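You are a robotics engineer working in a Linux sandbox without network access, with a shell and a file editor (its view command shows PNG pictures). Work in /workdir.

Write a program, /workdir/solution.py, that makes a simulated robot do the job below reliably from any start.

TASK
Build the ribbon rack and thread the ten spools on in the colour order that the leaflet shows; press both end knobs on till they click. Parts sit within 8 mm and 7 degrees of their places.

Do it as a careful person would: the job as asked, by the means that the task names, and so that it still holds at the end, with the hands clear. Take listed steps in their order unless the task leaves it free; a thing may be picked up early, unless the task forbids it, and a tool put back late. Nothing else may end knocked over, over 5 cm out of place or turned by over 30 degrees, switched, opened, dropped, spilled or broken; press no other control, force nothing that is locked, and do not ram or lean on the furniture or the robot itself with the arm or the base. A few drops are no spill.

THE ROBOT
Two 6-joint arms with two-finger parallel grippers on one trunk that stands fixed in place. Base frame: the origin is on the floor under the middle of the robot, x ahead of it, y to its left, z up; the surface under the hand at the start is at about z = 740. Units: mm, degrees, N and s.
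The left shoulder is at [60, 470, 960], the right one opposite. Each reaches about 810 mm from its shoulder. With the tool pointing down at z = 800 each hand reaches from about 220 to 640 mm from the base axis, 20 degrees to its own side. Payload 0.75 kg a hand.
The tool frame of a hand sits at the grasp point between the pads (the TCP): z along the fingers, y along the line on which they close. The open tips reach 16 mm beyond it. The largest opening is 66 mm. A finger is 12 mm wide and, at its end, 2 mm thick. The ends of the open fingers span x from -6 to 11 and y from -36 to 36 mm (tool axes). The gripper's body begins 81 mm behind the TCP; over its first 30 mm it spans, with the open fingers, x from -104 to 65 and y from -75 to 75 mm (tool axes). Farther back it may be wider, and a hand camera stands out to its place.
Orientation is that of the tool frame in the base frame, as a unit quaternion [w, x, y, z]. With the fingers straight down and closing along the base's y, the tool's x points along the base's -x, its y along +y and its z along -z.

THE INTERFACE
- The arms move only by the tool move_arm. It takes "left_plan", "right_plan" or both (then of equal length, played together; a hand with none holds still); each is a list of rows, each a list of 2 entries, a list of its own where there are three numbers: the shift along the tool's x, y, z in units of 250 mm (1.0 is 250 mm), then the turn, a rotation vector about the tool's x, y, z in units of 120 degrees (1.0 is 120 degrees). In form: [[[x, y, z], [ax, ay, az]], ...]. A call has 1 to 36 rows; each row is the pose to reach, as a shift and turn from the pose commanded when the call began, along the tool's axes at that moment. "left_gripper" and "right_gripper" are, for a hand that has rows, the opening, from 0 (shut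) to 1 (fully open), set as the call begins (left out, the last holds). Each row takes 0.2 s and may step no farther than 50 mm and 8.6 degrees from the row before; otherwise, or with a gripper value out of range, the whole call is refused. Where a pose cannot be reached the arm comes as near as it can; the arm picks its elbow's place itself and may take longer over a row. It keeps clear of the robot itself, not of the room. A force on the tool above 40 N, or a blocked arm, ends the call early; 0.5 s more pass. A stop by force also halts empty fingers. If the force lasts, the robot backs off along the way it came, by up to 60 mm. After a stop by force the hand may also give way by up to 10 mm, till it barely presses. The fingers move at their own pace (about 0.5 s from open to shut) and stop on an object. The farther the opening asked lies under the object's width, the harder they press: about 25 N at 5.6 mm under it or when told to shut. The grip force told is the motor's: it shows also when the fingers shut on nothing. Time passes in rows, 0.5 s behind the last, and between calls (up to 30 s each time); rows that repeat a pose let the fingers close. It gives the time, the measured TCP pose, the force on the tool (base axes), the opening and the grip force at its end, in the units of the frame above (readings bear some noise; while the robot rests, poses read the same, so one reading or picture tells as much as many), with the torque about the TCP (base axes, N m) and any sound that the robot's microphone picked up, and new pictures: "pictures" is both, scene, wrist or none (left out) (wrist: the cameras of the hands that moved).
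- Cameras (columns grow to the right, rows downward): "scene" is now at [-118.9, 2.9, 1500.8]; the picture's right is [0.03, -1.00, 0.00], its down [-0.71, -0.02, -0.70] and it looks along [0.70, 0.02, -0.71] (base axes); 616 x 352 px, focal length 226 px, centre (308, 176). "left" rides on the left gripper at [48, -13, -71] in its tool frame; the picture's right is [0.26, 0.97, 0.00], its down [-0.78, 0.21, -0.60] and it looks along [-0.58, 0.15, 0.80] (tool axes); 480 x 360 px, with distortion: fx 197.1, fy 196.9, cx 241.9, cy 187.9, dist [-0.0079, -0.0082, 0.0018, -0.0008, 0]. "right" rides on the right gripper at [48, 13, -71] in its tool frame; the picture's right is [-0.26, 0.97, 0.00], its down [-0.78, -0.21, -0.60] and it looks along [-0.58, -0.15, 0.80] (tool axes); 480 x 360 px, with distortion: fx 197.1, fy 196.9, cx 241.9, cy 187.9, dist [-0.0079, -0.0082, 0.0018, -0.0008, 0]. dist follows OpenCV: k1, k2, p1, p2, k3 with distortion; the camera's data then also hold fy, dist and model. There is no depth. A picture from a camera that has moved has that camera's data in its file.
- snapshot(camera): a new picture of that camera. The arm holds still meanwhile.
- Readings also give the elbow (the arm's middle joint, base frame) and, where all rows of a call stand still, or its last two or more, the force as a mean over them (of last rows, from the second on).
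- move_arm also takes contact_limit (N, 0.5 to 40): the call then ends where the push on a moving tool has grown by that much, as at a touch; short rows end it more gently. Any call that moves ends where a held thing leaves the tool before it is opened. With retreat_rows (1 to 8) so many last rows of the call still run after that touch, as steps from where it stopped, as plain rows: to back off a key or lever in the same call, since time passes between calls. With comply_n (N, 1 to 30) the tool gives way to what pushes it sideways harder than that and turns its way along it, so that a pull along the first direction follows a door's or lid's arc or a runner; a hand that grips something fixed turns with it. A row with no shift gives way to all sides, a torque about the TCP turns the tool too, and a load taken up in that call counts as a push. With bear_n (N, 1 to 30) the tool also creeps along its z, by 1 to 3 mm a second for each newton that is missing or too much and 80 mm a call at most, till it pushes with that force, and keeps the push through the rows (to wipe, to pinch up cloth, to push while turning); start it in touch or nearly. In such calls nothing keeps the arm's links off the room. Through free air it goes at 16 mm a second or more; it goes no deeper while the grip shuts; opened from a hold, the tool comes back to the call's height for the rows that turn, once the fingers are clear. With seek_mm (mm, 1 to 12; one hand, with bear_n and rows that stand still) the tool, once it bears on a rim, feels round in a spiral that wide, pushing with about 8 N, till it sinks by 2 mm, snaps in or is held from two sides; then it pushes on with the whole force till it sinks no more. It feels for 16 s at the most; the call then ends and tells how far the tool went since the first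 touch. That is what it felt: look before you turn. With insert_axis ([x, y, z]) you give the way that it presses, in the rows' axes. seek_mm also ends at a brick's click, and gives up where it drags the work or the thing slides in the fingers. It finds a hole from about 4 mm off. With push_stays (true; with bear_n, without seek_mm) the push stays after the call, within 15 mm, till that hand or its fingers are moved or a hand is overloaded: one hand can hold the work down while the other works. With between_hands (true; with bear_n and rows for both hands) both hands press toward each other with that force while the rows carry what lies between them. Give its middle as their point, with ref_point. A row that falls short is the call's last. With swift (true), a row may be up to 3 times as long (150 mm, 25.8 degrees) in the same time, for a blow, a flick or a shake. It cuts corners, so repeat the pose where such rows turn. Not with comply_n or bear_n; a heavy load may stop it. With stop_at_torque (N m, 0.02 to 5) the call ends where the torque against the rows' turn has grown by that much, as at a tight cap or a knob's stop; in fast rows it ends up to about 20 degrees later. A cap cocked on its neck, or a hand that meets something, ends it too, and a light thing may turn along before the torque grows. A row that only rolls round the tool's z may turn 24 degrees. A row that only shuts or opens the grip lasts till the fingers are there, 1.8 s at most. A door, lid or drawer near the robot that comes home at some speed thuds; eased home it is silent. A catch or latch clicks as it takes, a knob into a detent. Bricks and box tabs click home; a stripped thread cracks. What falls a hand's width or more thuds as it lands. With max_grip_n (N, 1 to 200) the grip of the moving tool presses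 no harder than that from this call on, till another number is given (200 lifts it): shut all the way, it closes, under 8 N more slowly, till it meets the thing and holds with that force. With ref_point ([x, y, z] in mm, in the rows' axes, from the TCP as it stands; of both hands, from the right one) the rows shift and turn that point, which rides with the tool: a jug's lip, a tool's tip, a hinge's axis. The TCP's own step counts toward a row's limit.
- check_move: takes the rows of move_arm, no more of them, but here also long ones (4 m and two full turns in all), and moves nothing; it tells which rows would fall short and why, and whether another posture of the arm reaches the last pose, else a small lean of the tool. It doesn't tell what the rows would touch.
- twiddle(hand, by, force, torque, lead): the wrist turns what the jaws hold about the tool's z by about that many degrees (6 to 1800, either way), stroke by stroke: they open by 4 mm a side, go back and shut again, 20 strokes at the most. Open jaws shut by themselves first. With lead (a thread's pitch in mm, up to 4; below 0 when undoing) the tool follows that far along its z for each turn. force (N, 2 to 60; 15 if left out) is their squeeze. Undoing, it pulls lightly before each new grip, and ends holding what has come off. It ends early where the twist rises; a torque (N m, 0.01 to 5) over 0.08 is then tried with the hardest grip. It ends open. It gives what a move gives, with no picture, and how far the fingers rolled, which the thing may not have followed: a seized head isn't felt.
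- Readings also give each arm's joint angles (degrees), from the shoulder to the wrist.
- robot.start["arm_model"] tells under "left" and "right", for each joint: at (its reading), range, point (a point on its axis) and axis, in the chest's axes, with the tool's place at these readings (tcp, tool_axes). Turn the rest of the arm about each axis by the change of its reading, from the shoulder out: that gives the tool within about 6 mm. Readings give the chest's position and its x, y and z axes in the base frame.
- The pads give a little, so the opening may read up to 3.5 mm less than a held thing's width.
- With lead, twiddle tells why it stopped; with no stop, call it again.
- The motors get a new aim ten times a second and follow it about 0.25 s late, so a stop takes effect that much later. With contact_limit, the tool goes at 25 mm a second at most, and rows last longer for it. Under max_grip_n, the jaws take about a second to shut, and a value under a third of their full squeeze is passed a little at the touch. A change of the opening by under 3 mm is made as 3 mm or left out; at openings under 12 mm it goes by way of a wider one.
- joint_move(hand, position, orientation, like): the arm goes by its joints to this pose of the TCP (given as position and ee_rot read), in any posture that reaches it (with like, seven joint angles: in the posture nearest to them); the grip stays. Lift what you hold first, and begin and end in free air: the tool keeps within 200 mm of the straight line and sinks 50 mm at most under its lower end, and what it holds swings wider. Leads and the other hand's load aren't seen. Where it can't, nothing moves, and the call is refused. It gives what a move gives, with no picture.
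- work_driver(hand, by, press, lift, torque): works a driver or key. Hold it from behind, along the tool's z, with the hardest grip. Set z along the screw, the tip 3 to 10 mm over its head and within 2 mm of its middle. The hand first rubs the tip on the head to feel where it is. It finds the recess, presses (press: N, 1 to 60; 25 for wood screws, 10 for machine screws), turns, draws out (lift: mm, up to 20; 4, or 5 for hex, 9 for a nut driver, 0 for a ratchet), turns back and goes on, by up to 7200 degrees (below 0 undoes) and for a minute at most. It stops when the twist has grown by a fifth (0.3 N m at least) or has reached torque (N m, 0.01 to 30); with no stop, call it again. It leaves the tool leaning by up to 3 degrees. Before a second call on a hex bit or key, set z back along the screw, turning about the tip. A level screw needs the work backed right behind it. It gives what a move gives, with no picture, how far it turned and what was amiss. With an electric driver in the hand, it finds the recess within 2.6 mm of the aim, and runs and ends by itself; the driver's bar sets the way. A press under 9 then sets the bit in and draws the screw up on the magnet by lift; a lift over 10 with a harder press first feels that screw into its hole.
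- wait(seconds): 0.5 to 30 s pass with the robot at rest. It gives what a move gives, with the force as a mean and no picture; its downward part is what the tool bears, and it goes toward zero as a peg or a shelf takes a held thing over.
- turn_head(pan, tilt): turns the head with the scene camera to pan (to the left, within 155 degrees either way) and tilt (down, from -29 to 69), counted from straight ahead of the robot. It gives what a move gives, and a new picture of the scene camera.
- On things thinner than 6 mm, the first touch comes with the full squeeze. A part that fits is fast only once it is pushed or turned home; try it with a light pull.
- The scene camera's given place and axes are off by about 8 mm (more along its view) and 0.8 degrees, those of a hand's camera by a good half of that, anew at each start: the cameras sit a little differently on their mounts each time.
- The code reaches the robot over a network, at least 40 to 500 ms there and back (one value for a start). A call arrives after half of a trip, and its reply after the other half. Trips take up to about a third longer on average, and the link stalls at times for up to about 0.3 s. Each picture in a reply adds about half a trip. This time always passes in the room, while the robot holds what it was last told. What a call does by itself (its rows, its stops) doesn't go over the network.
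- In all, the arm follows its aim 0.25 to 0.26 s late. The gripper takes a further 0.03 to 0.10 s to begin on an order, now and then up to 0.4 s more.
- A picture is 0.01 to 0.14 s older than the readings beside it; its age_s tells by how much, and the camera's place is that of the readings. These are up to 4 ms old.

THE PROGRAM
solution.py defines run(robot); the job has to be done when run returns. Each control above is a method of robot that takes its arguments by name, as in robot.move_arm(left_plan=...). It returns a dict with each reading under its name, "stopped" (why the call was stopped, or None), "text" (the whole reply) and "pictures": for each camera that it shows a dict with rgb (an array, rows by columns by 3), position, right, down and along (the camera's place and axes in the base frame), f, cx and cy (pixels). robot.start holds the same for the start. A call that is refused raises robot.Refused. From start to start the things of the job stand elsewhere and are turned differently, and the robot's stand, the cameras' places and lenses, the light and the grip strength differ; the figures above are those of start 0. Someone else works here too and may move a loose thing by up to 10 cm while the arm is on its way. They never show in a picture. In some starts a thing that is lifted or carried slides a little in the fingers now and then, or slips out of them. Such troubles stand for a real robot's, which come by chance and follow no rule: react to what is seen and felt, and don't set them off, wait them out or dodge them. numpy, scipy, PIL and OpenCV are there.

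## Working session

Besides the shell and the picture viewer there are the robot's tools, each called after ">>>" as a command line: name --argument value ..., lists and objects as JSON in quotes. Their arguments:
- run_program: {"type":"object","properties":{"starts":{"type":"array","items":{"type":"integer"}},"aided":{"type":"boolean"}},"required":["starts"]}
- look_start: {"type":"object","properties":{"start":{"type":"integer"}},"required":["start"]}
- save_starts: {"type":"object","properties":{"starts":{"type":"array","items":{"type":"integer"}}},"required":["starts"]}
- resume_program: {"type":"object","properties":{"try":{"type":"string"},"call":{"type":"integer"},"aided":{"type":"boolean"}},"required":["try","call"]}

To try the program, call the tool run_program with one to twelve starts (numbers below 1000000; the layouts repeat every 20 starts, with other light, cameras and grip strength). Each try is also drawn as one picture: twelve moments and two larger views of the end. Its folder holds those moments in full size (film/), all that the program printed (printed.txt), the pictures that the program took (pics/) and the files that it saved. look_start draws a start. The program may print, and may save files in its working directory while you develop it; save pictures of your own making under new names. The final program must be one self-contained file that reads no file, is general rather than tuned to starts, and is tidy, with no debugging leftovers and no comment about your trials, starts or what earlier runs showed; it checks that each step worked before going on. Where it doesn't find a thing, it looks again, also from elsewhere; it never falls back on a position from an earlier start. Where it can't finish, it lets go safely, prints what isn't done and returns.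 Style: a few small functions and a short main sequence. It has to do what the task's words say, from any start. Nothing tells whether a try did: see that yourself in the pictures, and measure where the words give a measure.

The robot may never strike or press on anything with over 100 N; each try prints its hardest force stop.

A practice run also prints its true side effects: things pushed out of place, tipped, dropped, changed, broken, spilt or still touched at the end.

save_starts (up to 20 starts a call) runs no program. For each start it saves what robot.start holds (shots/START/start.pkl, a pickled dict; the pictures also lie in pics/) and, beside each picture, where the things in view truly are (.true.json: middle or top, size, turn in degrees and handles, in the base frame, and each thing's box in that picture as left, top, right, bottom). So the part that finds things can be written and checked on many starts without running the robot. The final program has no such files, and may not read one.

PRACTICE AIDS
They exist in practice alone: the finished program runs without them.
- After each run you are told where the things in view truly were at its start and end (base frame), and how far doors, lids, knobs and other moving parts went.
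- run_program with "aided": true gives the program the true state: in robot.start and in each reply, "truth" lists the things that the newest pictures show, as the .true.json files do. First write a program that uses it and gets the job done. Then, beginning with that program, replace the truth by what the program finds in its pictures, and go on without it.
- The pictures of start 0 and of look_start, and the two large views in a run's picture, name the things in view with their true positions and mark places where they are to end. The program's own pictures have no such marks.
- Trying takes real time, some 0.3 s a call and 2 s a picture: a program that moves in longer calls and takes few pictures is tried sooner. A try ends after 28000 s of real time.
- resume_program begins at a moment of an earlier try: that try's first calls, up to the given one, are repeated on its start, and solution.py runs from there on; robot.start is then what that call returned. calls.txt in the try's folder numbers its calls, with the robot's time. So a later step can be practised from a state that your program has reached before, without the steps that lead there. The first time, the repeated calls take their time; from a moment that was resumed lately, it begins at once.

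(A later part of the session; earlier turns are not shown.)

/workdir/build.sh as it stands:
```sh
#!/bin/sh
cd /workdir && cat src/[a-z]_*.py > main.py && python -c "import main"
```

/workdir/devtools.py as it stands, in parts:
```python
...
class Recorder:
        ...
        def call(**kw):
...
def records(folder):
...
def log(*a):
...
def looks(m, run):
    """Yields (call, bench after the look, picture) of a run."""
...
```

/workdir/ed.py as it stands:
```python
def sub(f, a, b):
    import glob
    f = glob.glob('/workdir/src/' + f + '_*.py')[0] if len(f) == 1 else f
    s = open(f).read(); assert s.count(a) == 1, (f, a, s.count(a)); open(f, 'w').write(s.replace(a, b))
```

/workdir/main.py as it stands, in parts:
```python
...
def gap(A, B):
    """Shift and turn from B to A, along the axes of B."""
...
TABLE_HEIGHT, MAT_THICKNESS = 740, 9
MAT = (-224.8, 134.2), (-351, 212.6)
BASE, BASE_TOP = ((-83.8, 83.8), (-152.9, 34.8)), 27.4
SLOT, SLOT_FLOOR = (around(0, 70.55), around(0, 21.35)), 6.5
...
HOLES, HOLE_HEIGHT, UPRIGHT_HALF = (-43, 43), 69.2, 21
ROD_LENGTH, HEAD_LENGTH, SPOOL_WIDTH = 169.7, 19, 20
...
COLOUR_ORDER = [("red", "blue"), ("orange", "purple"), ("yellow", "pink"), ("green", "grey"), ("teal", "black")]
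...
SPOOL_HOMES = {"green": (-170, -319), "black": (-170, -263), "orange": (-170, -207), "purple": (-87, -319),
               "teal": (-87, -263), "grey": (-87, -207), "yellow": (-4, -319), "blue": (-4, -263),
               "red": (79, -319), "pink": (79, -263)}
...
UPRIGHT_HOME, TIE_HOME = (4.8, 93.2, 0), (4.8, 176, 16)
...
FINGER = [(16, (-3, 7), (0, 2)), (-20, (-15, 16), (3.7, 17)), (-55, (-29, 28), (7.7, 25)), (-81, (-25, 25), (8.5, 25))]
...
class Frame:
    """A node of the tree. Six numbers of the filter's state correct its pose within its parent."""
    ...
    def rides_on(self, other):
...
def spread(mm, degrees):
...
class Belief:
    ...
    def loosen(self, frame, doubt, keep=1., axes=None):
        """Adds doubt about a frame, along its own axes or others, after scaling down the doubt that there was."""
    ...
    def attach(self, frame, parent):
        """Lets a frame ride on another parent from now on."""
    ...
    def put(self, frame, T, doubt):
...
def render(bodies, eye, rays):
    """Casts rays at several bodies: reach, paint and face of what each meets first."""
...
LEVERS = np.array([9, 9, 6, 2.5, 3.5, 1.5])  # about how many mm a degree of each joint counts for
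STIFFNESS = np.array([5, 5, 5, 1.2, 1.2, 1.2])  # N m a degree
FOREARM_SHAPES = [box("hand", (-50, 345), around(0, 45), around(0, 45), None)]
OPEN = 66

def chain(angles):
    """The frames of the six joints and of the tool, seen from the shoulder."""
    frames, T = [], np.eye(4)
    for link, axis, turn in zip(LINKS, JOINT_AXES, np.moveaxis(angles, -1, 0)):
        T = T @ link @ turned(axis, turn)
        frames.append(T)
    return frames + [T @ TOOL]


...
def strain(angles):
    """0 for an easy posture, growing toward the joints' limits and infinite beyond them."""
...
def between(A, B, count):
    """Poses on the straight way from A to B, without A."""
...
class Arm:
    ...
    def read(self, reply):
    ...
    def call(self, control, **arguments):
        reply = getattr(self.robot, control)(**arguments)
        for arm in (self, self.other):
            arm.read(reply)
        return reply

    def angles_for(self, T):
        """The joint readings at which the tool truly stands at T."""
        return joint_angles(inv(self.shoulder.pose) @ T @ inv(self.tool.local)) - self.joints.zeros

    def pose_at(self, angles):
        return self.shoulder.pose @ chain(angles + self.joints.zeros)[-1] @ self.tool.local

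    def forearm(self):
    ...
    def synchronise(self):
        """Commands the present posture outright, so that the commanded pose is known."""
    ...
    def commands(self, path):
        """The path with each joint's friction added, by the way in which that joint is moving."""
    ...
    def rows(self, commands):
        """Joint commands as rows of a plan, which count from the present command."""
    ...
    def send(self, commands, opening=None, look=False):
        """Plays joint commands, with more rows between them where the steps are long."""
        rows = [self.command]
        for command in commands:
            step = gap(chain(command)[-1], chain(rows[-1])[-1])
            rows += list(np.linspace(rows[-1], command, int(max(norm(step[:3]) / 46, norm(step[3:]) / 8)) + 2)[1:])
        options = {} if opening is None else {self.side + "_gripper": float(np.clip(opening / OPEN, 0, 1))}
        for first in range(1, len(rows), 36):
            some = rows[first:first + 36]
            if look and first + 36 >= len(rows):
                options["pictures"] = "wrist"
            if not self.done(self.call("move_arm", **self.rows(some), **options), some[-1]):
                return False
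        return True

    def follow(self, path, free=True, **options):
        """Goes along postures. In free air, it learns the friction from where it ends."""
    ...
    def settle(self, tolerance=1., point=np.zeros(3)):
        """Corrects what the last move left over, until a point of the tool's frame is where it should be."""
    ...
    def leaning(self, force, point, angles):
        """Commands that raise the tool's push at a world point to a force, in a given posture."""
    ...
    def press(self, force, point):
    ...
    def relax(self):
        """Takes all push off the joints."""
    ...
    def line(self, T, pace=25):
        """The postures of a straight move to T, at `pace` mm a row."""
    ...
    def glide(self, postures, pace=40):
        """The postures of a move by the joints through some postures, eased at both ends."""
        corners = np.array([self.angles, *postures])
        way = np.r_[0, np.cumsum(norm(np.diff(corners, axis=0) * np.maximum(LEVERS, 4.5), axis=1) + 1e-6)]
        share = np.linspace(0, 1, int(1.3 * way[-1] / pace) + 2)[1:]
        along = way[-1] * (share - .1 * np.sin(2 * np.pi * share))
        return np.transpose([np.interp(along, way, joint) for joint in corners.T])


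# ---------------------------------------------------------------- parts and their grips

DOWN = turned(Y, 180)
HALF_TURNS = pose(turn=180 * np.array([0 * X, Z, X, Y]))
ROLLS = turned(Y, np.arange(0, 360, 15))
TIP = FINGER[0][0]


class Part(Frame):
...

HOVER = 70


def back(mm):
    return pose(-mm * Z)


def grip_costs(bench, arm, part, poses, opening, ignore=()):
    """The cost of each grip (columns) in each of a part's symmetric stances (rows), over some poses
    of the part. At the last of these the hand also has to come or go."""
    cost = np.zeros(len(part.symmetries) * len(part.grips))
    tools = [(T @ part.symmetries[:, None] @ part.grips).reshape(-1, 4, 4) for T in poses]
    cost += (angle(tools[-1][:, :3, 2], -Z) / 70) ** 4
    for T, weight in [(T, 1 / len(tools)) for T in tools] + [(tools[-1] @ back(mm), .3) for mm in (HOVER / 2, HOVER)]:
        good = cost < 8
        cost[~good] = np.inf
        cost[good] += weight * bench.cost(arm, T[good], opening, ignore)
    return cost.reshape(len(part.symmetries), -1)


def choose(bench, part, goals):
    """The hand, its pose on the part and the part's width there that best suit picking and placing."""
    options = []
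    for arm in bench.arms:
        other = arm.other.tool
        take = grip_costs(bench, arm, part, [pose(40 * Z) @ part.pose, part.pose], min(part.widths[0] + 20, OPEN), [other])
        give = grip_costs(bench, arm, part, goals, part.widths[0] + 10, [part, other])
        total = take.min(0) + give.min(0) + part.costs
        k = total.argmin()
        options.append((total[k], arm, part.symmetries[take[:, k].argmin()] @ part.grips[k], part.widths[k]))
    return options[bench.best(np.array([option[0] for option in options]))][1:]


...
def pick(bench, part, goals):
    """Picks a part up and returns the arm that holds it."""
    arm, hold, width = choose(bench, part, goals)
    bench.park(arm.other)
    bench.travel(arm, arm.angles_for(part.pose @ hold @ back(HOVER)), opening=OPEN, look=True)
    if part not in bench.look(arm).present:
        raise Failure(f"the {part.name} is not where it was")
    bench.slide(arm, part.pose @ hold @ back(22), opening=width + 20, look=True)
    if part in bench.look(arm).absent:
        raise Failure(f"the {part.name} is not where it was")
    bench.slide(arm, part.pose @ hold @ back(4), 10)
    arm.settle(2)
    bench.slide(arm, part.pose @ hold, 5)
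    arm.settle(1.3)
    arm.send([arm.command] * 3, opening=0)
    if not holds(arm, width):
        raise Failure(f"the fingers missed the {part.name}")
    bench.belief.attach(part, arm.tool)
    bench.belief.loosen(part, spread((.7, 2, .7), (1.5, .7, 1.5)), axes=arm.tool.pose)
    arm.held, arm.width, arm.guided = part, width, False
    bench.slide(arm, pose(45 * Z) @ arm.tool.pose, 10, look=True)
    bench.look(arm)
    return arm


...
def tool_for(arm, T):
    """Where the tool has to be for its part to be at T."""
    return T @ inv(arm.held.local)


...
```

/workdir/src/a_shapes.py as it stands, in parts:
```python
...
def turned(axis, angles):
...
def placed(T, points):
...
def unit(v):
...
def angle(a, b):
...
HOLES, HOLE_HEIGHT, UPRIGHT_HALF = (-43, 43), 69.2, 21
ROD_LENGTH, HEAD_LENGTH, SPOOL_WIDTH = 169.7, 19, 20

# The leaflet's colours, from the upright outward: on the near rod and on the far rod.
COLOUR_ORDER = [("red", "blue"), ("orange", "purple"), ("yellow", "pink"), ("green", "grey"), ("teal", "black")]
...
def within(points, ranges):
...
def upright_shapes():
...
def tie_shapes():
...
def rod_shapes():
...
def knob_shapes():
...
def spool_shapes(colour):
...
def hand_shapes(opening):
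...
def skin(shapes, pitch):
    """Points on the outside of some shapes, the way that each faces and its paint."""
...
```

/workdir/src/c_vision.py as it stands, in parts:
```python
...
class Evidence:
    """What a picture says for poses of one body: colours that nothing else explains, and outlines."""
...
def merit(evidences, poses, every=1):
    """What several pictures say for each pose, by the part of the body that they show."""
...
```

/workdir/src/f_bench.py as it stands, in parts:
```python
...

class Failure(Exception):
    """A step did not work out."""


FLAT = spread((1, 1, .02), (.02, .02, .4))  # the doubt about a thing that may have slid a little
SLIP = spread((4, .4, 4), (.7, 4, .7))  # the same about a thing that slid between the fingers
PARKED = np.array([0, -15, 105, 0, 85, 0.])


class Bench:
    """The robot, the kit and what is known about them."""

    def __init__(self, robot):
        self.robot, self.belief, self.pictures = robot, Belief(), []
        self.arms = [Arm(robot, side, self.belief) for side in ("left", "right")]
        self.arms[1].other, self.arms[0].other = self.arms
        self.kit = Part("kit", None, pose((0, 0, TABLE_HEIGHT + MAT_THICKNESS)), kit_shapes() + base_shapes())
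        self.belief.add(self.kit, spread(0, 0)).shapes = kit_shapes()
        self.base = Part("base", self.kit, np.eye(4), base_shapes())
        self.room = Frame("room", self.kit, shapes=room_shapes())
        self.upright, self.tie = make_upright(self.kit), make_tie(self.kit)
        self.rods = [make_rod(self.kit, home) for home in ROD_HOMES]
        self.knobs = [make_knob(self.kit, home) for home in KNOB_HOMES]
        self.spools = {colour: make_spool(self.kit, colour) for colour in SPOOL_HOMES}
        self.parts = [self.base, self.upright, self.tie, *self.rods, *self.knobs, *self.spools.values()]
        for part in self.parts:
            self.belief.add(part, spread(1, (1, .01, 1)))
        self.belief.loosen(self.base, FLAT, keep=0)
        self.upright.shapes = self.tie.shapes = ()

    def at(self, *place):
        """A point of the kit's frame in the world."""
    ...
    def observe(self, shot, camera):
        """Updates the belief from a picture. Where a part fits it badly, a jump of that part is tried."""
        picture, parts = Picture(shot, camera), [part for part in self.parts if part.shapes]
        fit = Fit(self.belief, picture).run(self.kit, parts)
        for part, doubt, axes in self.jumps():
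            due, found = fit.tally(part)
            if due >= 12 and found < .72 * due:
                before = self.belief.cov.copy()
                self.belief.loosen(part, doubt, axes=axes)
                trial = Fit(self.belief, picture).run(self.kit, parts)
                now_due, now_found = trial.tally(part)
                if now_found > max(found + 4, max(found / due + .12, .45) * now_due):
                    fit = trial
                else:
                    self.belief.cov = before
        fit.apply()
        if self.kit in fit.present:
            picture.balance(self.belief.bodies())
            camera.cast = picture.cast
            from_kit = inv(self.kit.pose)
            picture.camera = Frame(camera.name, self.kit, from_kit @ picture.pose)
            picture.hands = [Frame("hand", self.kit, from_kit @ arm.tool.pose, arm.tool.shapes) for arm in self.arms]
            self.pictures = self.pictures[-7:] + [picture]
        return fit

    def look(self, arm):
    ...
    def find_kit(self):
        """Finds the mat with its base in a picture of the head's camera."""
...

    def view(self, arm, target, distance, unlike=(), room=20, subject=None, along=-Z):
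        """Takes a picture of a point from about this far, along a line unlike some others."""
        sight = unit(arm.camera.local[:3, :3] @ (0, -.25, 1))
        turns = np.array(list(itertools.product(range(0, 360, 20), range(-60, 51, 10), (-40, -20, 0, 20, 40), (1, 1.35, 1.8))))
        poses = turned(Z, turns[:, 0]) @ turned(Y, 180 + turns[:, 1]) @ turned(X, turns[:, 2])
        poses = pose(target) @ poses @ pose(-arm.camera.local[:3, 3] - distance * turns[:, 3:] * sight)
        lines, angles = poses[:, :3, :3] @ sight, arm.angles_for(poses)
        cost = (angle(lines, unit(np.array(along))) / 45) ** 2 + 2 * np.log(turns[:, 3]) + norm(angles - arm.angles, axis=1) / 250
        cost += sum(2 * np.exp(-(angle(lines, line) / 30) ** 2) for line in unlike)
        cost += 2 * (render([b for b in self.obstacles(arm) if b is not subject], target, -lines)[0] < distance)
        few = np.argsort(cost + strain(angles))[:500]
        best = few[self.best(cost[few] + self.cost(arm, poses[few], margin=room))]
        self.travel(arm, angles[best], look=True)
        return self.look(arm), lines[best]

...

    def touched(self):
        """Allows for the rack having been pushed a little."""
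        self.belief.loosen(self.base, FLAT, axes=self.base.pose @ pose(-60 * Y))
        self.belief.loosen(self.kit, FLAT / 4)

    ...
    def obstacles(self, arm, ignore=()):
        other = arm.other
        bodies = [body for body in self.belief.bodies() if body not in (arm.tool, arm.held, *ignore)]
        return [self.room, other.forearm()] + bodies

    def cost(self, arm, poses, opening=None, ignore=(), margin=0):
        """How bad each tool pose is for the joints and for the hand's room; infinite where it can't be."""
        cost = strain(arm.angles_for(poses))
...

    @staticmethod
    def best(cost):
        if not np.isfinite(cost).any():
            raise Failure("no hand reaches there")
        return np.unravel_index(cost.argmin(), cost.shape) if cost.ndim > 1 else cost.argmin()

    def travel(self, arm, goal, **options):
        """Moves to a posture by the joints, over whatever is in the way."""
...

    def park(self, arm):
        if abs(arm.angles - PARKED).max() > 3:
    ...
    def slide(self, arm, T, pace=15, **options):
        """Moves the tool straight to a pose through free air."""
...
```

```bash
cd /workdir
python - <<'EOF'
import sys; sys.path.insert(0,'/workdir')
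from devtools import *
print(repr(records('/workdir/runs/030_start0')[21][2]['heard']))
from ed import sub
sub('d', 'STIFFNESS = np.array([5, 5, 5, 1.2, 1.2, 1.2])', 'STIFFNESS = np.array([1.35, 4.5, 5, 1.1, 1.2, 1.2])')
sub('d', '''def chain(angles):''', '''class Failure(Exception):
    """A step did not work out."""


def chain(angles):''')
sub('d', '''        reply = getattr(self.robot, control)(**arguments)
        for arm in (self, self.other):
            arm.read(reply)
        return reply
''', '''        try:
            reply = getattr(self.robot, control)(**arguments)
        except self.robot.Refused as refusal:
            raise Failure(f"the robot refused a move: {refusal}") from None
        for arm in (self, self.other):
            arm.read(reply)
        return reply

    def holds(self, width):
        return width - 5 < self.opening < width + 2.5
''')
sub('d', '''            if not self.done(self.call("move_arm", **self.rows(some), **options), some[-1]):
                return False
''', '''            complete = self.done(self.call("move_arm", **self.rows(some), **options), some[-1])
            if self.held and self.opening < self.width / 2:
                raise Failure(f"the {self.held.name} slipped out of the fingers")
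            if not complete:
                return False
''')
sub('d', '''        return np.transpose([np.interp(along, way, joint) for joint in corners.T])
''', '''        return np.transpose([np.interp(along, way, joint) for joint in corners.T])


def together(commands):
    """Plays joint commands of both arms in one call, and returns what was heard meanwhile."""
    first, second = commands
    reply = first.call("move_arm", **first.rows(commands[first]), **second.rows(commands[second]))
    for arm in commands:
        arm.done(reply, commands[arm][-1])
    return str(reply.get("heard", ""))
''')
sub('a', '''ROD_LENGTH, HEAD_LENGTH, SPOOL_WIDTH = 169.7, 19, 20
''', '''ROD_LENGTH, HEAD_LENGTH, SPOOL_WIDTH, TIE_HALF, KNOB_HALF, KNOB_BORE = 169.7, 19, 20, 3.8, 10, 14
''')
EOF
cat > src/e_parts.py <<'EOF'


# ---------------------------------------------------------------- parts and their grips

DOWN = turned(Y, 180)
HALF_TURNS = pose(turn=180 * np.array([0 * X, Z, X, Y]))
ROLLS = turned(Y, np.arange(0, 360, 15))
TIP = FINGER[0][0]


class Part(Frame):
    """A body with its ways to look the same, to lie on a flat top and to be gripped.
    A part whose place is not known has no shapes. `threaded` lists the spools on a rod."""

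    def __init__(self, name, parent, local, shapes, symmetries=(), rests=(0 * X,), grips=()):
        super().__init__(name, parent, local, shapes)
        self.corners = np.vstack([shape.corners for shape in shapes])
        size = np.ptp(self.corners, axis=0)
        self.skin = skin(shapes, np.sqrt(size @ np.roll(size, 1) / 130))
        self.model, self.symmetries, self.rests, self.threaded = shapes, np.array(symmetries), rests, []
        self.grips, self.widths, self.costs = (np.array([grip[k] for grip in grips]) for k in range(3))

    def middle(self):
        return placed(self.pose, self.skin[0]).mean(0)


def grip(place, heading, pitch, depth):
    """A tool pose from above, turned by `heading`, pitched about the line on which the fingers close,
    with the tips `depth` beyond a place."""
    return pose(place, heading * Z) @ DOWN @ turned(Y, pitch) @ pose((depth - TIP) * Z)


def drum_grips(y, width, headings, depths):
    return [(grip(y * Y, heading, pitch, depth), width, (pitch / 70) ** 2 + (max(depths) - depth) / 10)
            for heading in headings for pitch in range(-75, 76, 15) for depth in depths]


def make_upright(kit):
    grips = [(grip((0, 0, 72), 0, pitch, 14), 42, (pitch / 40) ** 2) for pitch in range(-50, 51, 10)]
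    return Part("upright", kit, pose(UPRIGHT_HOME), upright_shapes(), HALF_TURNS[:2], grips=grips)


def make_tie(kit):
    faces = [(grip((x, 0, 4), 0, pitch, 10), 7.6, (pitch / 60) ** 2 + abs(x) / 40)
             for x in (-26, -13, 0, 13, 26) for pitch in range(-75, 76, 15)]
    edges = [(turned(X, 90) @ grip(x * X, 0, pitch, 2), 32, 2 + (pitch / 40) ** 2)
             for x in (-30, 0, 30) for pitch in range(-45, 46, 15)]
    return Part("tie bar", kit, pose(TIE_HOME), tie_shapes(), HALF_TURNS, [0 * X, 90 * X], faces + edges)


def make_rod(kit, home):
    return Part("rod", kit, pose(home), rod_shapes(), ROLLS, [2.2 * X], drum_grips(-66, 11, (90, -90), (7, 11)))


def make_knob(kit, home):
    sides = drum_grips(0, 24, (90, -90), (3, 8)) + drum_grips(-3, 24, (90, -90), (3, 8))
    ends = [(grip(0 * X, heading, 0, depth), 2 * KNOB_HALF, .5 - depth / 20) for heading in (0, 180) for depth in (3, 8)]
    return Part("knob", kit, pose(home), knob_shapes(), ROLLS, [0 * X, 90 * X, -90 * X], sides + ends)


def make_spool(kit, colour):
    symmetries = np.concatenate([ROLLS, HALF_TURNS[1] @ ROLLS])
    faces = [(grip(10 * Z, 0, 0, 4), SPOOL_WIDTH, 1)]
    return Part(colour + " spool", kit, pose((*SPOOL_HOMES[colour], 23.4)), spool_shapes(colour), symmetries,
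                [0 * X, 90 * X], drum_grips(0, 47, (90,), (7, 13)) + faces)


@functools.cache
def hand_points(opening):
    """Points all over the hand, closer together on the fingers."""
    shapes = hand_shapes(opening)
    pitches = [24] * 4 + [6, 14] * 2
    return np.vstack([points for shape, pitch in zip(shapes, pitches)
                      for points in (shape.corners, skin([shape], pitch)[0])])


def clearance(bodies, poses, points, far=25):
    """For each pose: how near points that ride on it come to the bodies, up to `far`."""
    world = placed(poses, points).reshape(-1, 3)
    nearest = np.full(len(poses), float(far))
    for body in bodies:
        T = body.pose
        corners = placed(T, np.vstack([shape.corners for shape in body.shapes]))
        near = np.flatnonzero(world[:, 2] < corners[:, 2].max() + far)
        near = near[(abs(world[near, :2] - (corners.max(0) + corners.min(0))[:2] / 2)
                     < np.ptp(corners, axis=0)[:2] / 2 + far).all(1)]
        local = (world[near] - T[:3, 3]) @ T[:3, :3]
        for shape in body.shapes:
            close = ((local > shape.corners.min(0) - far) & (local < shape.corners.max(0) + far)).all(1)
            np.minimum.at(nearest, near[close] // len(points), shape.distance(local[close]))
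    return nearest


def crowding(room):
    """The cost of passing something at this distance."""
    return np.where(room < .3, np.inf, 3 * np.maximum(1 - room / 9, 0) ** 2 + .3 * (1 - room / 25))
EOF
python - <<'EOF'
import sys; sys.path.insert(0,'/workdir')
from ed import sub
sub('f', '''class Failure(Exception):
    """A step did not work out."""


''', '')
sub('f', '''PARKED = np.array([0, -15, 105, 0, 85, 0.])
''', '''PARKED = np.array([0, -15, 105, 0, 85, 0.])
OVERVIEW = [(-100, -270, 0), (60, -250, 0), (-130, -60, 0), (-100, 150, 0), (60, 120, 0)]


def best(cost):
    if not np.isfinite(cost).any():
        raise Failure("no hand reaches there")
    return np.unravel_index(cost.argmin(), cost.shape) if cost.ndim > 1 else cost.argmin()
''')
sub('f', '''    @staticmethod
    def best(cost):
        if not np.isfinite(cost).any():
            raise Failure("no hand reaches there")
        return np.unravel_index(cost.argmin(), cost.shape) if cost.ndim > 1 else cost.argmin()

''', '')
sub('f', '''        self.arms[1].other, self.arms[0].other = self.arms
''', '''        self.left, self.right = self.right.other, self.left.other = self.arms
''')
sub('f', '''        self.left, self.right = self.right.other, self.left.other = self.arms
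''', '''        self.left, self.right = self.arms
        self.left.other, self.right.other = self.right, self.left
''')
s = open('/workdir/src/f_bench.py').read()
a, b = s.index('    def view(self'), s.index('    def touched(self')
s = s[:a] + '''    def view(self, arm, target, distance, unlike, room=20, subject=None):
        """Takes a picture of a point from about this far, along a line unlike some others, which it adds to them."""
        sight = unit(arm.camera.local[:3, :3] @ (0, -.25, 1))
        turns = np.array(list(itertools.product(range(0, 360, 20), range(-60, 51, 10), range(-40, 41, 20), (1, 1.35, 1.8))))
        poses = turned(Z, turns[:, 0]) @ turned(Y, 180 + turns[:, 1]) @ turned(X, turns[:, 2])
        poses = pose(target) @ poses @ pose(-arm.camera.local[:3, 3] - distance * turns[:, 3:] * sight)
        lines, angles = poses[:, :3, :3] @ sight, arm.angles_for(poses)
        cost = (angle(lines, -Z) / 45) ** 2 + 2 * np.log(turns[:, 3]) + norm(angles - arm.angles, axis=1) / 250
        cost += sum(2 * np.exp(-(angle(lines, line) / 30) ** 2) for line in unlike)
        cost += 2 * (render(self.obstacles(arm, [subject]), target, -lines)[0] < distance)
        few = np.argsort(cost + strain(angles))[:500]
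        k = few[best(cost[few] + self.cost(arm, poses[few], OPEN, margin=room))]
        unlike.append(lines[k])
        self.travel(arm, angles[k], opening=None if arm.held else OPEN, look=True)
        return self.look(arm)

    def nearer(self, point):
        """The arm that is better placed to look at a point."""
        return min(self.arms, key=lambda arm: norm(arm.origin[:3, 3] - point) + 150 * bool(arm.held))

    def scan(self, spots):
        """Takes pictures of some points from well above whatever may stand there."""
        lines = []
        for spot in spots:
            arm = self.nearer(spot)
            self.park(arm.other)
            self.view(arm, spot, 300, lines, room=90)

    def sees(self, part, arm):
        """Whether a part shows where it is believed to be, in one of two close views."""
        lines = []
        return any(part in self.view(arm, part.middle(), 170, lines, subject=part).present for _ in range(2))

    def locate(self, part, middle, radius):
        """The likeliest pose of a part that lies near a point, and what the latest pictures say for it."""
        others = [body for body in [self.kit] + self.parts if body.shapes and not body.rides_on(part)]
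        evidences = [Evidence(picture, part, others + picture.hands) for picture in self.pictures]
        random = np.random.default_rng(len(self.pictures))
        places = np.c_[middle[:2] + random.uniform(-radius, radius, (120 * radius, 2)), np.zeros(120 * radius)]
        kit = placed(inv(self.kit.pose), places)
        places[:, 2] = self.at(0, 0, 0)[2] - MAT_THICKNESS * ~within(kit, MAT)
        places[:, 2] += BASE_TOP * (self.base in others) * within(placed(inv(self.base.pose), places), BASE)
        poses = []
        for rest in part.rests:
            lift = -placed(pose(turn=rest), part.corners)[:, 2].min()
            poses.append(pose(places + lift * Z, np.outer(random.uniform(0, 360, len(places)), Z)) @ pose(turn=rest))
        poses = np.concatenate(poses)
        for count, every, jitter in ((4000, 23, 4), (600, 7, 2.5), (150, 3, 1.5), (150, 1, 1), (150, 1, .5)):
            poses = poses[np.argsort(-merit(evidences, poses, every))[:count]]
            steps = random.normal(size=(3, count, 6)) * spread(jitter, (jitter / 5, jitter / 5, jitter))
            shaken = pose(poses[:, :3, 3] + steps[..., :3], steps[..., 3:]) @ pose(-poses[:, :3, 3]) @ poses
            poses = np.concatenate([poses, *shaken])
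        merits = merit(evidences, poses)
        return poses[merits.argmax()], merits.max()

    def lose(self, part):
        """Notes that a part is no longer where it was."""
        self.belief.attach(part, self.kit)
        part.shapes, self.pictures = (), []
        for rod in self.rods:
            rod.threaded = [spool for spool in rod.threaded if spool is not part]

    def find(self, part):
        """Looks for a lost part around where it was, then all over the mat."""
        middle = np.r_[part.middle()[:2], self.at(0, 0, 10)[2]]
        everywhere = [self.at(*spot) for spot in OVERVIEW]
        for spots, radius in (([] if self.pictures else [middle] * 2, 170), ([middle] * 3, 170), (everywhere, 450)):
            self.scan(spots)
            T, score = self.locate(part, middle, radius)
            if score > .2:
                part.shapes = part.model
                self.belief.put(part, T, spread(3, 3))
                self.park(self.nearer(part.middle()).other)
                if self.sees(part, self.nearer(part.middle())):
                    return
                part.shapes = ()
        self.belief.put(part, pose(middle), spread(3, 3))
        raise Failure(f"the {part.name} is nowhere to be seen")

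    def confirm(self, part, arm):
        """Makes sure that a part is where it is believed to be, by the arm's picture or by closer views."""
        if part in self.look(arm).present:
            return True
        if not self.sees(part, arm):
            self.lose(part)
            raise Failure(f"the {part.name} is not where it should be")
        return False

''' + s[b:]
s = s.replace('self.pictures = self.pictures[-7:] + [picture]', 'self.pictures = self.pictures[-4:] + [picture]')
s = s.replace('''        other = arm.other
        bodies = [body for body in self.belief.bodies() if body not in (arm.tool, arm.held, *ignore)]
        return [self.room, other.forearm()] + bodies
''', '''        bodies = [body for body in self.belief.bodies() if body not in (arm.tool, arm.held, *ignore)]
        return [self.room] + bodies + [arm.other.forearm()] * (arm.other.tool in bodies)
''')
s = s.replace('''    def park(self, arm):''', '''    def back_off(self, arm):
        """Takes a hand out of a tight place by the freest of a few straight moves."""
        ways = [back(HOVER), inv(arm.tool.pose) @ pose(HOVER * Z) @ arm.tool.pose]
        paths = [between(arm.tool.pose, arm.tool.pose @ way, 7) for way in ways]
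        rooms = [clearance(self.obstacles(arm), path, hand_points(round(arm.opening))).sum()
                 - 100 * np.isinf(strain(arm.angles_for(path))).sum() for path in paths]
        if min(rooms) < 7 * 25:
            arm.follow(arm.angles_for(paths[np.argmax(rooms)]), free=False)

    def park(self, arm):''')
s = s.replace('''def best(cost):''', '''def back(mm):
    return pose(-mm * Z)


def best(cost):''').replace('PARKED = np', 'HOVER = 70\nPARKED = np')
open('/workdir/src/f_bench.py', 'w').write(s)
EOF
cat > src/g_handling.py <<'EOF'


# ---------------------------------------------------------------- picking and handing over

HANDOVER = 4  # what a handover costs beside a poor posture or a tight fit
SPARE = 18  # how much wider than a part the fingers are before they shut on it


def leaning_cost(tools):
    return (angle(tools[..., :3, 2], -Z) / 70) ** 4


def grip_costs(bench, arm, part, poses, spare, ignore):
    """The cost of each grip (columns) in each of a part's symmetric stances (rows), over some poses
    of the part. At the last of these the hand also has to come or go."""
    tools = [T @ part.symmetries[:, None] @ part.grips for T in poses]
    cost = leaning_cost(tools[-1])
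    for T, weight in [(T, 1 / len(tools)) for T in tools] + [(tools[-1] @ back(mm), .3) for mm in (HOVER / 2, HOVER)]:
        cost[cost > 8] = np.inf
        for width in np.unique(part.widths):
            good = np.isfinite(cost) & (part.widths == width)
            cost[good] += weight * bench.cost(arm, T[good], min(width + spare, OPEN), ignore)
    return cost


def placing_costs(bench, arm, part, goals):
    """What each grip costs for bringing a part to some poses."""
    cost = grip_costs(bench, arm, part, goals, 10, [part, arm.other.tool]).min(0) if goals else np.inf
    return part.costs + np.minimum(cost, 3 * HANDOVER)


def second_grips(part, hold, width, costs):
    """The cost of each stance and grip while another hand has the part by `hold`."""
    cost = np.tile(np.where(costs < costs.min() + 3, costs, np.inf), (len(part.symmetries), 1))
    holds = part.symmetries[:, None] @ part.grips
    cost[angle(holds[..., :3, 2], hold[:3, 2]) < 60] = np.inf
    first = [Frame("hand", None, hold, hand_shapes(round(opening))) for opening in (width, width + 10)]
    for mm, own in itertools.product((0, 20), np.unique(part.widths)):
        good = np.isfinite(cost) & (part.widths == own)
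        for opening, hand in ((min(own + SPARE, OPEN), first[0]), (own, first[1])):
            cost[good] += crowding(clearance([hand], holds[good] @ back(mm), hand_points(round(opening))) - 2) / 2
    return cost


def choose(bench, part, goals):
    """The hand, its pose on the part and the part's width there that best suit picking and placing."""
    placing = {arm: placing_costs(bench, arm, part, goals) for arm in bench.arms}
    options = []
    for arm in bench.arms:
        take = grip_costs(bench, arm, part, [pose(40 * Z) @ part.pose, part.pose], SPARE, [arm.other.tool])
        options += [(take[:, k].min() + placing[arm][k], take[:, k].min() + part.costs[k], arm,
                     part.symmetries[take[:, k].argmin()] @ part.grips[k], part.widths[k]) for k in range(len(part.grips))]
    totals, takes = np.transpose([option[:2] for option in options])
    for k in np.argsort(takes)[:16]:
        arm, hold, width = options[k][2:]
        if takes[k] + HANDOVER + placing[arm.other].min() < totals.min():
            totals[k] = min(totals[k], takes[k] + HANDOVER + second_grips(part, hold, width, placing[arm.other]).min())
    return options[best(totals)][2:]


def grasp(bench, arm, part, hold, width):
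    """Shuts the fingers on a part, coming from the place above its grip."""
    bench.slide(arm, part.pose @ hold @ back(22), opening=width + SPARE, look=True)
    bench.look(arm)
    bench.slide(arm, part.pose @ hold @ back(4), 10)
    arm.settle(2)
    bench.slide(arm, part.pose @ hold, 5)
    arm.settle(1.3)
    arm.send([arm.command] * 3, opening=0)
    if not arm.holds(width):
        arm.send([arm.command] * 3, opening=width + SPARE)
        bench.belief.loosen(part, spread(3, 5))
        raise Failure(f"the fingers missed the {part.name}")
    bench.belief.attach(part, arm.tool)
    bench.belief.loosen(part, spread((.7, 2, .7), (1.5, .7, 1.5)), axes=arm.tool.pose)
    arm.held, arm.width, arm.guided = part, width, False


def let_go(bench, arm):
    """Opens the fingers and draws the hand back."""
    arm.held = None
    arm.send([arm.command] * 2, opening=arm.width + 14)
    bench.slide(arm, arm.tool.pose @ back(HOVER), look=True)


def pick(bench, part, goals):
    arm, hold, width = choose(bench, part, goals)
    bench.park(arm.other)
    hover = hold @ back(HOVER)
    bench.travel(arm, arm.angles_for(part.pose @ hover), opening=OPEN, look=True)
    if not bench.confirm(part, arm):
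        bench.travel(arm, arm.angles_for(part.pose @ hover))
    grasp(bench, arm, part, hold, width)
    bench.slide(arm, pose(45 * Z) @ arm.tool.pose, 10, look=True)
    bench.look(arm)
    return arm


def meeting(bench, giver, holds, costs):
    """The pose of the held part at which the other hand best takes it, and which of some holds it uses."""
    taker, part = giver.other, giver.held
    places = np.array(list(itertools.product((300, 370, 440), (-60, 0, 60), (900, 950))))
    poses = pose(np.resize(places, (5400, 3)), Rotation.random(5400, random_state=0).as_rotvec(degrees=True))
    tools = {giver: poses @ inv(part.local) + 0 * holds[:, None], taker: poses @ holds[:, None]}
    stations = [(arm, T @ back(mm)) for arm, T in tools.items() for mm in (0, HOVER)]
    cost = costs[:, None] + sum(strain(arm.angles_for(T)) + leaning_cost(T) / 8 for arm, T in stations) / 2
    few = np.unravel_index(np.argsort(cost, axis=None)[:200], cost.shape)
    k = best(cost[few] + sum(bench.cost(arm, T[few], OPEN, [part, arm.other.tool], 10) for arm, T in stations))
    return poses[few[1][k]], few[0][k]


def hand_over(bench, giver, goals):
    """Passes the held part to the other hand, by the grip that is best for bringing it to some poses."""
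    taker, part = giver.other, giver.held
    cost = second_grips(part, inv(part.local), giver.width, placing_costs(bench, taker, part, goals))
    stances, grips = np.unravel_index(np.argsort(cost, axis=None)[:12], cost.shape)
    holds = part.symmetries[stances] @ part.grips[grips]
    T, k = meeting(bench, giver, holds, cost[stances, grips])
    bench.park(taker)
    bench.travel(giver, giver.angles_for(tool_for(giver, T)), look=True)
    bench.look(giver)
    bench.travel(taker, taker.angles_for(part.pose @ holds[k] @ back(HOVER)), opening=OPEN, look=True)
    bench.look(taker)
    grasp(bench, taker, part, holds[k], part.widths[grips[k]])
    let_go(bench, giver)
    bench.belief.loosen(part, spread(1.5, 3))
    bench.park(giver)
    bench.look(taker)
    return taker


def tool_for(arm, T):
    """Where the tool has to be for its part to be at T."""
    return T @ inv(arm.held.local)


def stance_costs(bench, arm, goals):
    """What it costs to bring the held part to some poses, in each of its symmetric stances."""
    tools = [tool_for(arm, T @ arm.held.symmetries) for T in goals]
    cost = sum(bench.cost(arm, T, arm.width + 10, [arm.other.tool]) for T in tools) / len(tools)
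    return cost + .3 * bench.cost(arm, tools[-1] @ back(HOVER), arm.width + 10, [arm.other.tool]) + leaning_cost(tools[-1])


def bring(bench, part, goals):
    """Brings a part to the first of some poses, in a hand that can take it on through the others."""
    arm = next((arm for arm in bench.arms if arm.held is part), None) or pick(bench, part, goals)
    cost = stance_costs(bench, arm, goals)
    for _ in range(2):
        if cost.min() > HANDOVER and cost.min() > HANDOVER + placing_costs(bench, arm.other, part, goals).min():
            arm = hand_over(bench, arm, goals)
            cost = stance_costs(bench, arm, goals)
    bench.park(arm.other)
    bench.travel(arm, arm.angles_for(tool_for(arm, goals[0] @ part.symmetries[best(cost)])), look=True)
    bench.look(arm)
    return arm


def put_down(bench, arm):
    """Lays the held part on a free spot of the mat."""
    part = arm.held
    spots = np.array(list(itertools.product(*[np.linspace(low + 40, high - 40, 9) for low, high in MAT], [0])))
    poses = np.concatenate([pose(turn=rest) @ part.symmetries for rest in part.rests])
    poses = pose(np.outer(3 - placed(poses, part.corners)[..., 2].min(1), Z)) @ poses
    poses = (bench.kit.pose @ pose(spots)[:, None] @ poses).reshape(-1, 4, 4)
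    cost = leaning_cost(tool_for(arm, poses)) + strain(arm.angles_for(tool_for(arm, poses)))
    few = np.argsort(cost)[:300]
    cost = cost[few] + bench.cost(arm, tool_for(arm, poses[few]), arm.width + 14)
    T = tool_for(arm, poses[few[best(cost + crowding(clearance(bench.obstacles(arm), poses[few], part.skin[0])))]])
    bench.travel(arm, arm.angles_for(pose(40 * Z) @ T))
    bench.slide(arm, pose(-2 * Z) @ T, 8)
    bench.belief.attach(part, bench.kit)
    let_go(bench, arm)
EOF
cat > src/h_fitting.py <<'EOF'


# ---------------------------------------------------------------- leading parts in

def sideways(way, mm):
    """Shifts across a way: none at first, then to each side."""
    first = unit(np.cross(way, X))
    return pose(mm * np.array([0 * first, first, -first, np.cross(way, first), np.cross(first, way)]))


class Seat:
    """A part's place on another one and the straight way into it. `lead` is the part's leading point,
    which meets the way's mouth `depth` mm before the place and may be `play` mm off to go in."""

    def __init__(self, part, parent, place, way, lead, depth, play):
        self.part, self.parent, self.local = part, parent, pose(place)
        self.way, self.lead, self.depth, self.play = way, lead * way, depth, play

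    def pose(self, short=0.):
        return self.parent.pose @ self.local @ pose(-short * self.way)

    def stance(self):
        """The symmetric stance that the part is nearest to."""
        turns = inv(self.pose() @ self.part.symmetries) @ self.part.pose
        return self.part.symmetries[np.trace(turns, axis1=1, axis2=2).argmax()]

    def error(self):
        """How far the part's leading point is short of its place and to the side of its way, and the part's tilt."""
        T = inv(self.pose()) @ self.part.pose @ inv(self.stance())
        shift = (T @ (*self.lead, 1))[:3] - self.lead
        return -shift @ self.way, norm(np.cross(shift, self.way)), angle(T[:3, :3] @ self.way, self.way)

    def direction(self):
        return self.pose()[:3, :3] @ self.way


def advance(bench, arm, seat, end, pace, shift=np.eye(4)):
    """Moves the held part along its way until it is `end` mm short of its seat, and looks."""
    start, stance = seat.error()[0], seat.stance()
    shorts = np.linspace(start, end, int(abs(start - end) / pace) + 2)[1:]
    touching = min(start, end) < seat.depth + 2
    path = arm.angles_for(np.array([tool_for(arm, shift @ seat.pose(short) @ stance) for short in shorts]))
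    arm.follow(path, not touching, look=True)
    arm.guided = end < seat.depth
    if touching:
        bench.touched()
    bench.look(arm)


def enter(bench, arm, seat):
    """Aims the held part at the mouth of its way and leads it in. After a miss it backs off and aims anew."""
    lead_in = min(10, seat.depth / 2)
    for shift in sideways(seat.direction(), .8 * seat.play):
        for clear in (13, 7, 4):
            if clear == 13 or seat.error()[1] > seat.play / 2:
                advance(bench, arm, seat, seat.depth + clear, 3, shift)
        advance(bench, arm, seat, seat.depth - lead_in, 2, shift)
        if seat.error()[0] < seat.depth - .6 * lead_in:
            return
        advance(bench, arm, seat, seat.depth + 20, 4)
    raise Failure(f"the {seat.part.name} does not go in")


def feed(arm, start, stroke, step=12):
    """Moves the tool from a pose by a stroke, in short steps. Where it catches, it backs off
    and tries again a little to the side. Returns how much of the stroke is left."""
    way, distance = unit(stroke), norm(stroke)
    done = (arm.tool.pose - start)[:3, 3] @ way
    for shift in sideways(way, 1.3):
        gain = stride = 0
        while done < distance - 2.5 and gain >= stride / 2:
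            stride = min(step, distance - done)
            arm.follow(arm.line(shift @ pose((done + stride) * way) @ start, 4), free=False)
            gain = (arm.tool.pose - start)[:3, 3] @ way - done
            done += gain
        if done > distance - 4:
            break
        done -= 3
        arm.follow(arm.line(pose(done * way) @ start, 2), free=False)
    return distance - done


def insert(bench, seat, end):
    """Leads a part into its way until it is `end` mm short of its seat. Returns the arm, which still holds it."""
    arm = bring(bench, seat.part, [seat.pose(seat.depth + 20), seat.pose(end)])
    enter(bench, arm, seat)
    short = seat.error()[0]
    start = between(arm.tool.pose, tool_for(arm, seat.pose(short) @ seat.stance()), 2)[0]
    feed(arm, start, (short - end) * seat.direction())
    bench.touched()
    return arm


def withdraw(bench, arm, seat, reason):
    """Takes the held part out of its way again."""
    bench.belief.loosen(seat.part, SLIP, axes=arm.tool.pose)
    advance(bench, arm, seat, seat.depth + 20, 4)
    raise Failure(f"the {seat.part.name} {reason}")


def leave(bench, arm, seat):
    """Lets go of a part in its way."""
    arm.relax()
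    bench.belief.put(seat.part, seat.pose(seat.error()[0]), spread(1, 1))
    bench.belief.attach(seat.part, seat.parent)
    bench.belief.loosen(seat.part, spread(1, 1), keep=0)
    let_go(bench, arm)


def borne(arm, slack):
    """Lowers the held part and tells whether it came to rest on something, within some slack."""
    start = arm.tool.pose
    arm.follow(arm.line(pose(-(slack + 10) * Z) @ start, 3), free=False)
    sunk = start[2, 3] - arm.tool.pose[2, 3]
    arm.follow(arm.line(pose(-slack / 2 * Z) @ start, 3), free=False)
    return sunk < slack + 6.5


# ---------------------------------------------------------------- pushing with the fingertips

@functools.cache
def pokes():
    """Tool poses in which the shut fingertips touch the origin from the side of +y, and their costs."""
    turns = np.array(list(itertools.product(range(0, 360, 15), (0, 15, 30, 45, 60), range(0, 360, 30))))
    poses = turned(Y, turns[:, 0]) @ turned(X, 90 + turns[:, 1]) @ turned(Z, turns[:, 2])
    tips = np.array(list(itertools.product(FINGER[0][1], (-2, 2), [TIP])))
    weights = np.exp(-placed(poses, tips)[..., 1])
    return poses @ pose(-weights @ tips / weights.sum(1, keepdims=True)), (turns[:, 1] / 60) ** 2


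class Poke:
    """A hand that pushes on the end face of a round part, `y` along its axis, by some stroke."""

    def __init__(self, bench, arm, part, y, stroke=0.):
        self.bench, self.arm, self.part, self.end = bench, arm, part, pose(y * Y, (y < 0) * 180 * Z)
        poses, cost = pokes()
        cost = cost + leaning_cost(self.face() @ poses)
        for out, hover, opening in ((0, 0, 0), (-stroke, 0, 0), (15, 0, 0), (15, 45, OPEN)):
            good = np.isfinite(cost)
            tools = self.face(out) @ poses[good] @ back(hover)
            cost[good] += bench.cost(arm, tools, opening, [arm.other.tool] + [part] * (not hover))
        self.cost, self.hand = cost.min(), poses[cost.argmin()]

    def face(self, out=0.):
        """The face's pose, with its y pointing outward."""
        return self.part.pose @ self.end @ pose(out * Y)

    def tool(self, out=0.):
        return self.face(out) @ self.hand

    def offset(self):
        """Where the fingertips are, seen from the face."""
        return gap(self.arm.tool.pose @ inv(self.hand), self.face())[:3]

    def inspect(self):
        """Looks at the face through open fingers."""
        best(np.array([self.cost]))
        self.bench.travel(self.arm, self.arm.angles_for(self.tool(15) @ back(45)), opening=OPEN, look=True)
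        if not self.bench.confirm(self.part, self.arm):
            self.bench.travel(self.arm, self.arm.angles_for(self.tool(15) @ back(45)))

    def approach(self):
        self.arm.send([self.arm.command] * 2, opening=0)
        self.bench.slide(self.arm, self.tool(15))
        self.bench.slide(self.arm, self.tool(4), 4)
        self.arm.settle(2.5)

    def retreat(self):
        """Draws back and looks at the face again."""
        self.bench.touched()
        self.arm.follow(self.arm.line(self.tool(15), 5), free=False)
        self.bench.slide(self.arm, self.tool(15) @ back(45))
        self.arm.send([self.arm.command] * 2, opening=OPEN, look=True)
        self.bench.look(self.arm)


def squeeze(pokes, forces):
    """Presses two faces toward each other, ever harder, and keeps the fingertips at their middles.
    Tells whether something was heard to snap."""
    aims = {poke: np.zeros(3) for poke in pokes}

    def lean(force):
        return together({poke.arm: poke.arm.leaning(
            -force * poke.face()[:3, 1], poke.face()[:3, 3], poke.arm.angles_for(poke.face() @ pose(aim) @ poke.hand))
            for poke, aim in aims.items()})

    heard = ""
    for force in forces:
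        heard += lean(force)
        drifts = [poke.offset() * (1, 0, 1) for poke in pokes]
        if "snap" in heard or "click" in heard or norm(drifts, axis=1).max() > 7:
            break
        for poke, drift in zip(pokes, drifts):
            aims[poke] -= drift
    heard += lean(force / 2)
    aims = {poke: 2 * Y for poke in pokes}
    lean(0)
    return "snap" in heard or "click" in heard


# ---------------------------------------------------------------- the steps of the leaflet

def fit_upright(bench):
    seat = Seat(bench.upright, bench.base, SLOT_FLOOR * Z, -Z, 0, BASE_TOP - SLOT_FLOOR, 2)
    arm = insert(bench, seat, 0)
    arm.press(6 * seat.direction(), bench.upright.middle())
    if seat.error()[0] > 4:
        withdraw(bench, arm, seat, "jams in the slot")
    leave(bench, arm, seat)
    bench.confirm(bench.upright, arm)
    if seat.error()[0] > 3 or seat.error()[2] > 2.5:
        raise Failure("the upright is not down in its slot")


def hang(bench, rod, out, doubt):
    """Puts a rod where it hangs in its hole, with its head `out` mm from the upright."""
    pivot = bench.upright.pose @ pose((np.sign(rod.local[0, 3]) * HOLES[1], 0, HOLE_HEIGHT))
    droop, tilt = (1.7, .4) if rod.threaded else (.7, .9)
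    bench.belief.put(rod, pivot @ turned(X, droop) @ pose((UPRIGHT_HALF + max(out, 0)) * Y), spread(.1, .01))
    bench.belief.loosen(rod, spread((.1, doubt, .2), (tilt, 0, tilt)), axes=pivot)


def sticking_out(rod):
    return rod.local[1, 3] - UPRIGHT_HALF


def push_home(bench, rod):
    """Pushes a rod in until its head meets the upright. The rods slide freely, so this is done more than once."""
    arm = bench.left
    if arm.held:
        hand_over(bench, arm, [])
    bench.park(arm.other)
    bench.belief.loosen(rod, spread((0, 3, 0), 0))
    poke = Poke(bench, arm, rod, HEAD_LENGTH, sticking_out(rod))
    poke.inspect()
    if sticking_out(rod) > 1:
        poke.approach()
        start = poke.tool(4)
        hang(bench, rod, 0, 0)
        left = feed(arm, start, (poke.tool() - start)[:3, 3])
        arm.press(-3 * poke.face()[:3, 1], poke.face()[:3, 3])
        arm.relax()
        hang(bench, rod, left - 2, 1.5)
        poke.retreat()
    if sticking_out(rod) > 3:
        raise Failure("a rod does not go all the way in")


def fit_rod(bench, rod, x):
    if rod.parent is not bench.upright:
        seat = Seat(rod, bench.upright, (x, UPRIGHT_HALF, HOLE_HEIGHT), -Y, ROD_LENGTH, ROD_LENGTH, 2.7)
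        arm = insert(bench, seat, 92)
        if seat.error()[0] > ROD_LENGTH - 25:
            withdraw(bench, arm, seat, "catches in its hole")
        leave(bench, arm, seat)
        bench.confirm(rod, arm)
    push_home(bench, rod)


def shove(bench, rod, end):
    """Allows for a rod and its spools having been pushed along by something that came to `end` mm from its head."""
    hang(bench, rod, sticking_out(rod) + .7, 2)
    for spool in reversed(rod.threaded):
        middle = min(-spool.local[1, 3], end - SPOOL_WIDTH / 2)
        bench.belief.put(spool, rod.pose @ pose((0, -middle, -3.3)), spread((.3, 1.5, .2), (2, .1, 2)))
        end = middle - SPOOL_WIDTH / 2


def thread(bench, seat, rods, slack, end=0):
    """Threads a part on the ends of rods, feels that they bear it, and lets go."""
    arm = insert(bench, seat, end)
    if seat.error()[0] > 7 or not borne(arm, slack):
        for rod in rods:
            hang(bench, rod, sticking_out(rod) + seat.depth / 2, seat.depth / 2)
        withdraw(bench, arm, seat, "missed the rod")
    leave(bench, arm, seat)
    return arm


def fit_spool(bench, rod, spool):
    if sticking_out(rod) > 6:
        push_home(bench, rod)
    arm = thread(bench, Seat(spool, rod, (18 - ROD_LENGTH) * Y, Y, SPOOL_WIDTH / 2, 28, 5), [rod], 3.3)
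    rod.threaded.append(spool)
    shove(bench, rod, ROD_LENGTH)
    bench.confirm(spool, arm)


def fit_tie(bench):
    for rod in bench.rods:
        push_home(bench, rod)
    tips = np.mean([(rod.local @ (0, -ROD_LENGTH, 0, 1))[:3] for rod in bench.rods], axis=0)
    depth = KNOB_BORE + 2 * TIE_HALF + 1
    seat = Seat(bench.tie, bench.upright, tips + (depth - TIE_HALF) * Y, Y, TIE_HALF, depth, 3.5)
    arm = thread(bench, seat, bench.rods, 1.8)
    for rod in bench.rods:
        shove(bench, rod, ROD_LENGTH - depth + seat.error()[0])
    bench.belief.put(bench.tie, pose(-1.8 * Z) @ bench.tie.pose, spread(1, 1.5))
    bench.confirm(bench.tie, arm)


def fit_knob(bench, rod, knob):
    if knob.parent is not rod:
        push_home(bench, rod)
        arm = thread(bench, Seat(knob, rod, (KNOB_BORE - KNOB_HALF - ROD_LENGTH) * Y, Y, KNOB_HALF, KNOB_BORE, 3.5), [rod], 1.5, -1)
        hang(bench, rod, sticking_out(rod) + 2, 2)
        bench.belief.put(knob, rod.pose @ pose((0, KNOB_BORE - KNOB_HALF - ROD_LENGTH - 1, -1)), spread(1, 2))
        bench.belief.loosen(bench.tie, spread((0, 1.5, 0), (1, 0, 1.5)))
        bench.confirm(knob, arm)
    pair = [Poke(bench, bench.left, rod, HEAD_LENGTH), Poke(bench, bench.right, knob, -KNOB_HALF)]
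    for poke in pair:
        poke.inspect()
    for poke in pair:
        poke.approach()
    snapped = squeeze(pair, np.arange(2, 35, 2.5))
    for poke in reversed(pair):
        poke.retreat()
    if not snapped:
        raise Failure("a knob did not click")
EOF
cat > src/z_main.py <<'EOF'


# ---------------------------------------------------------------- the job

def survey(bench):
    """Finds the kit and calibrates both arms on it."""
    for arm in bench.arms:
        arm.synchronise()
        arm.follow(arm.glide([PARKED]))
    bench.find_kit()
    for arm, spots in ((bench.right, [(-90, -200), (-20, -270), (-100, -230)]),
                       (bench.left, [(-60, -20), (-90, 130), (30, 140), (-20, 170)])):
        bench.park(arm.other)
        bench.pictures, lines = [], []
        for spot in spots:
            fit = bench.view(arm, bench.at(*spot, 10), 310, lines, room=90)
        if bench.kit not in fit.present:
            raise Failure("the kit is not to be seen")


def recover(bench):
    """After a failure: notes what has left the fingers, and takes both hands out of the way."""
    for arm in bench.arms:
        if arm.held and not arm.holds(arm.width):
            bench.lose(arm.held)
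            arm.held = None
        arm.guided = False
        arm.relax()
        bench.back_off(arm)
    bench.touched()


def attempt(bench, step, *arguments):
    """Tries a step a few times, each after finding whatever has gone astray."""
    for left in reversed(range(5)):
        try:
            for part in bench.parts:
                if not part.shapes and step is not survey:
                    bench.find(part)
            return step(bench, *arguments)
        except Failure as failure:
            recover(bench)
            if not left:
                raise
            print(f"Trying again: {failure}.")


def leaflet(bench):
    """The steps in their order: what each is called, its function and that function's arguments."""
    far, near = bench.rods
    steps = [("finding the kit", survey), ("upright", fit_upright),
             ("far rod", fit_rod, far, HOLES[1]), ("near rod", fit_rod, near, HOLES[0])]
    for colours in COLOUR_ORDER:
        steps += [(colour + " spool", fit_spool, rod, bench.spools[colour]) for rod, colour in zip((near, far), colours)]
    steps += [("tie bar", fit_tie), ("far knob", fit_knob, far, bench.knobs[0]), ("near knob", fit_knob, near, bench.knobs[1])]
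    return steps


def clear_hands(bench):
    for arm in bench.arms:
        try:
            if arm.held:
                put_down(bench, arm)
            bench.park(arm)
        except Failure as failure:
            print(f"The {arm.side} hand is not clear: {failure}.")


def run(robot):
    bench = Bench(robot)
    steps = leaflet(bench)
    try:
        while steps:
            attempt(bench, *steps[0][1:])
            steps.pop(0)
        print("The rack is built.")
    except Failure as failure:
        print(f"Stopped, since {failure}. Not done: {', '.join(step[0] for step in steps)}.")
    clear_hands(bench)
EOF
./build.sh
```

```text
'snap'
```

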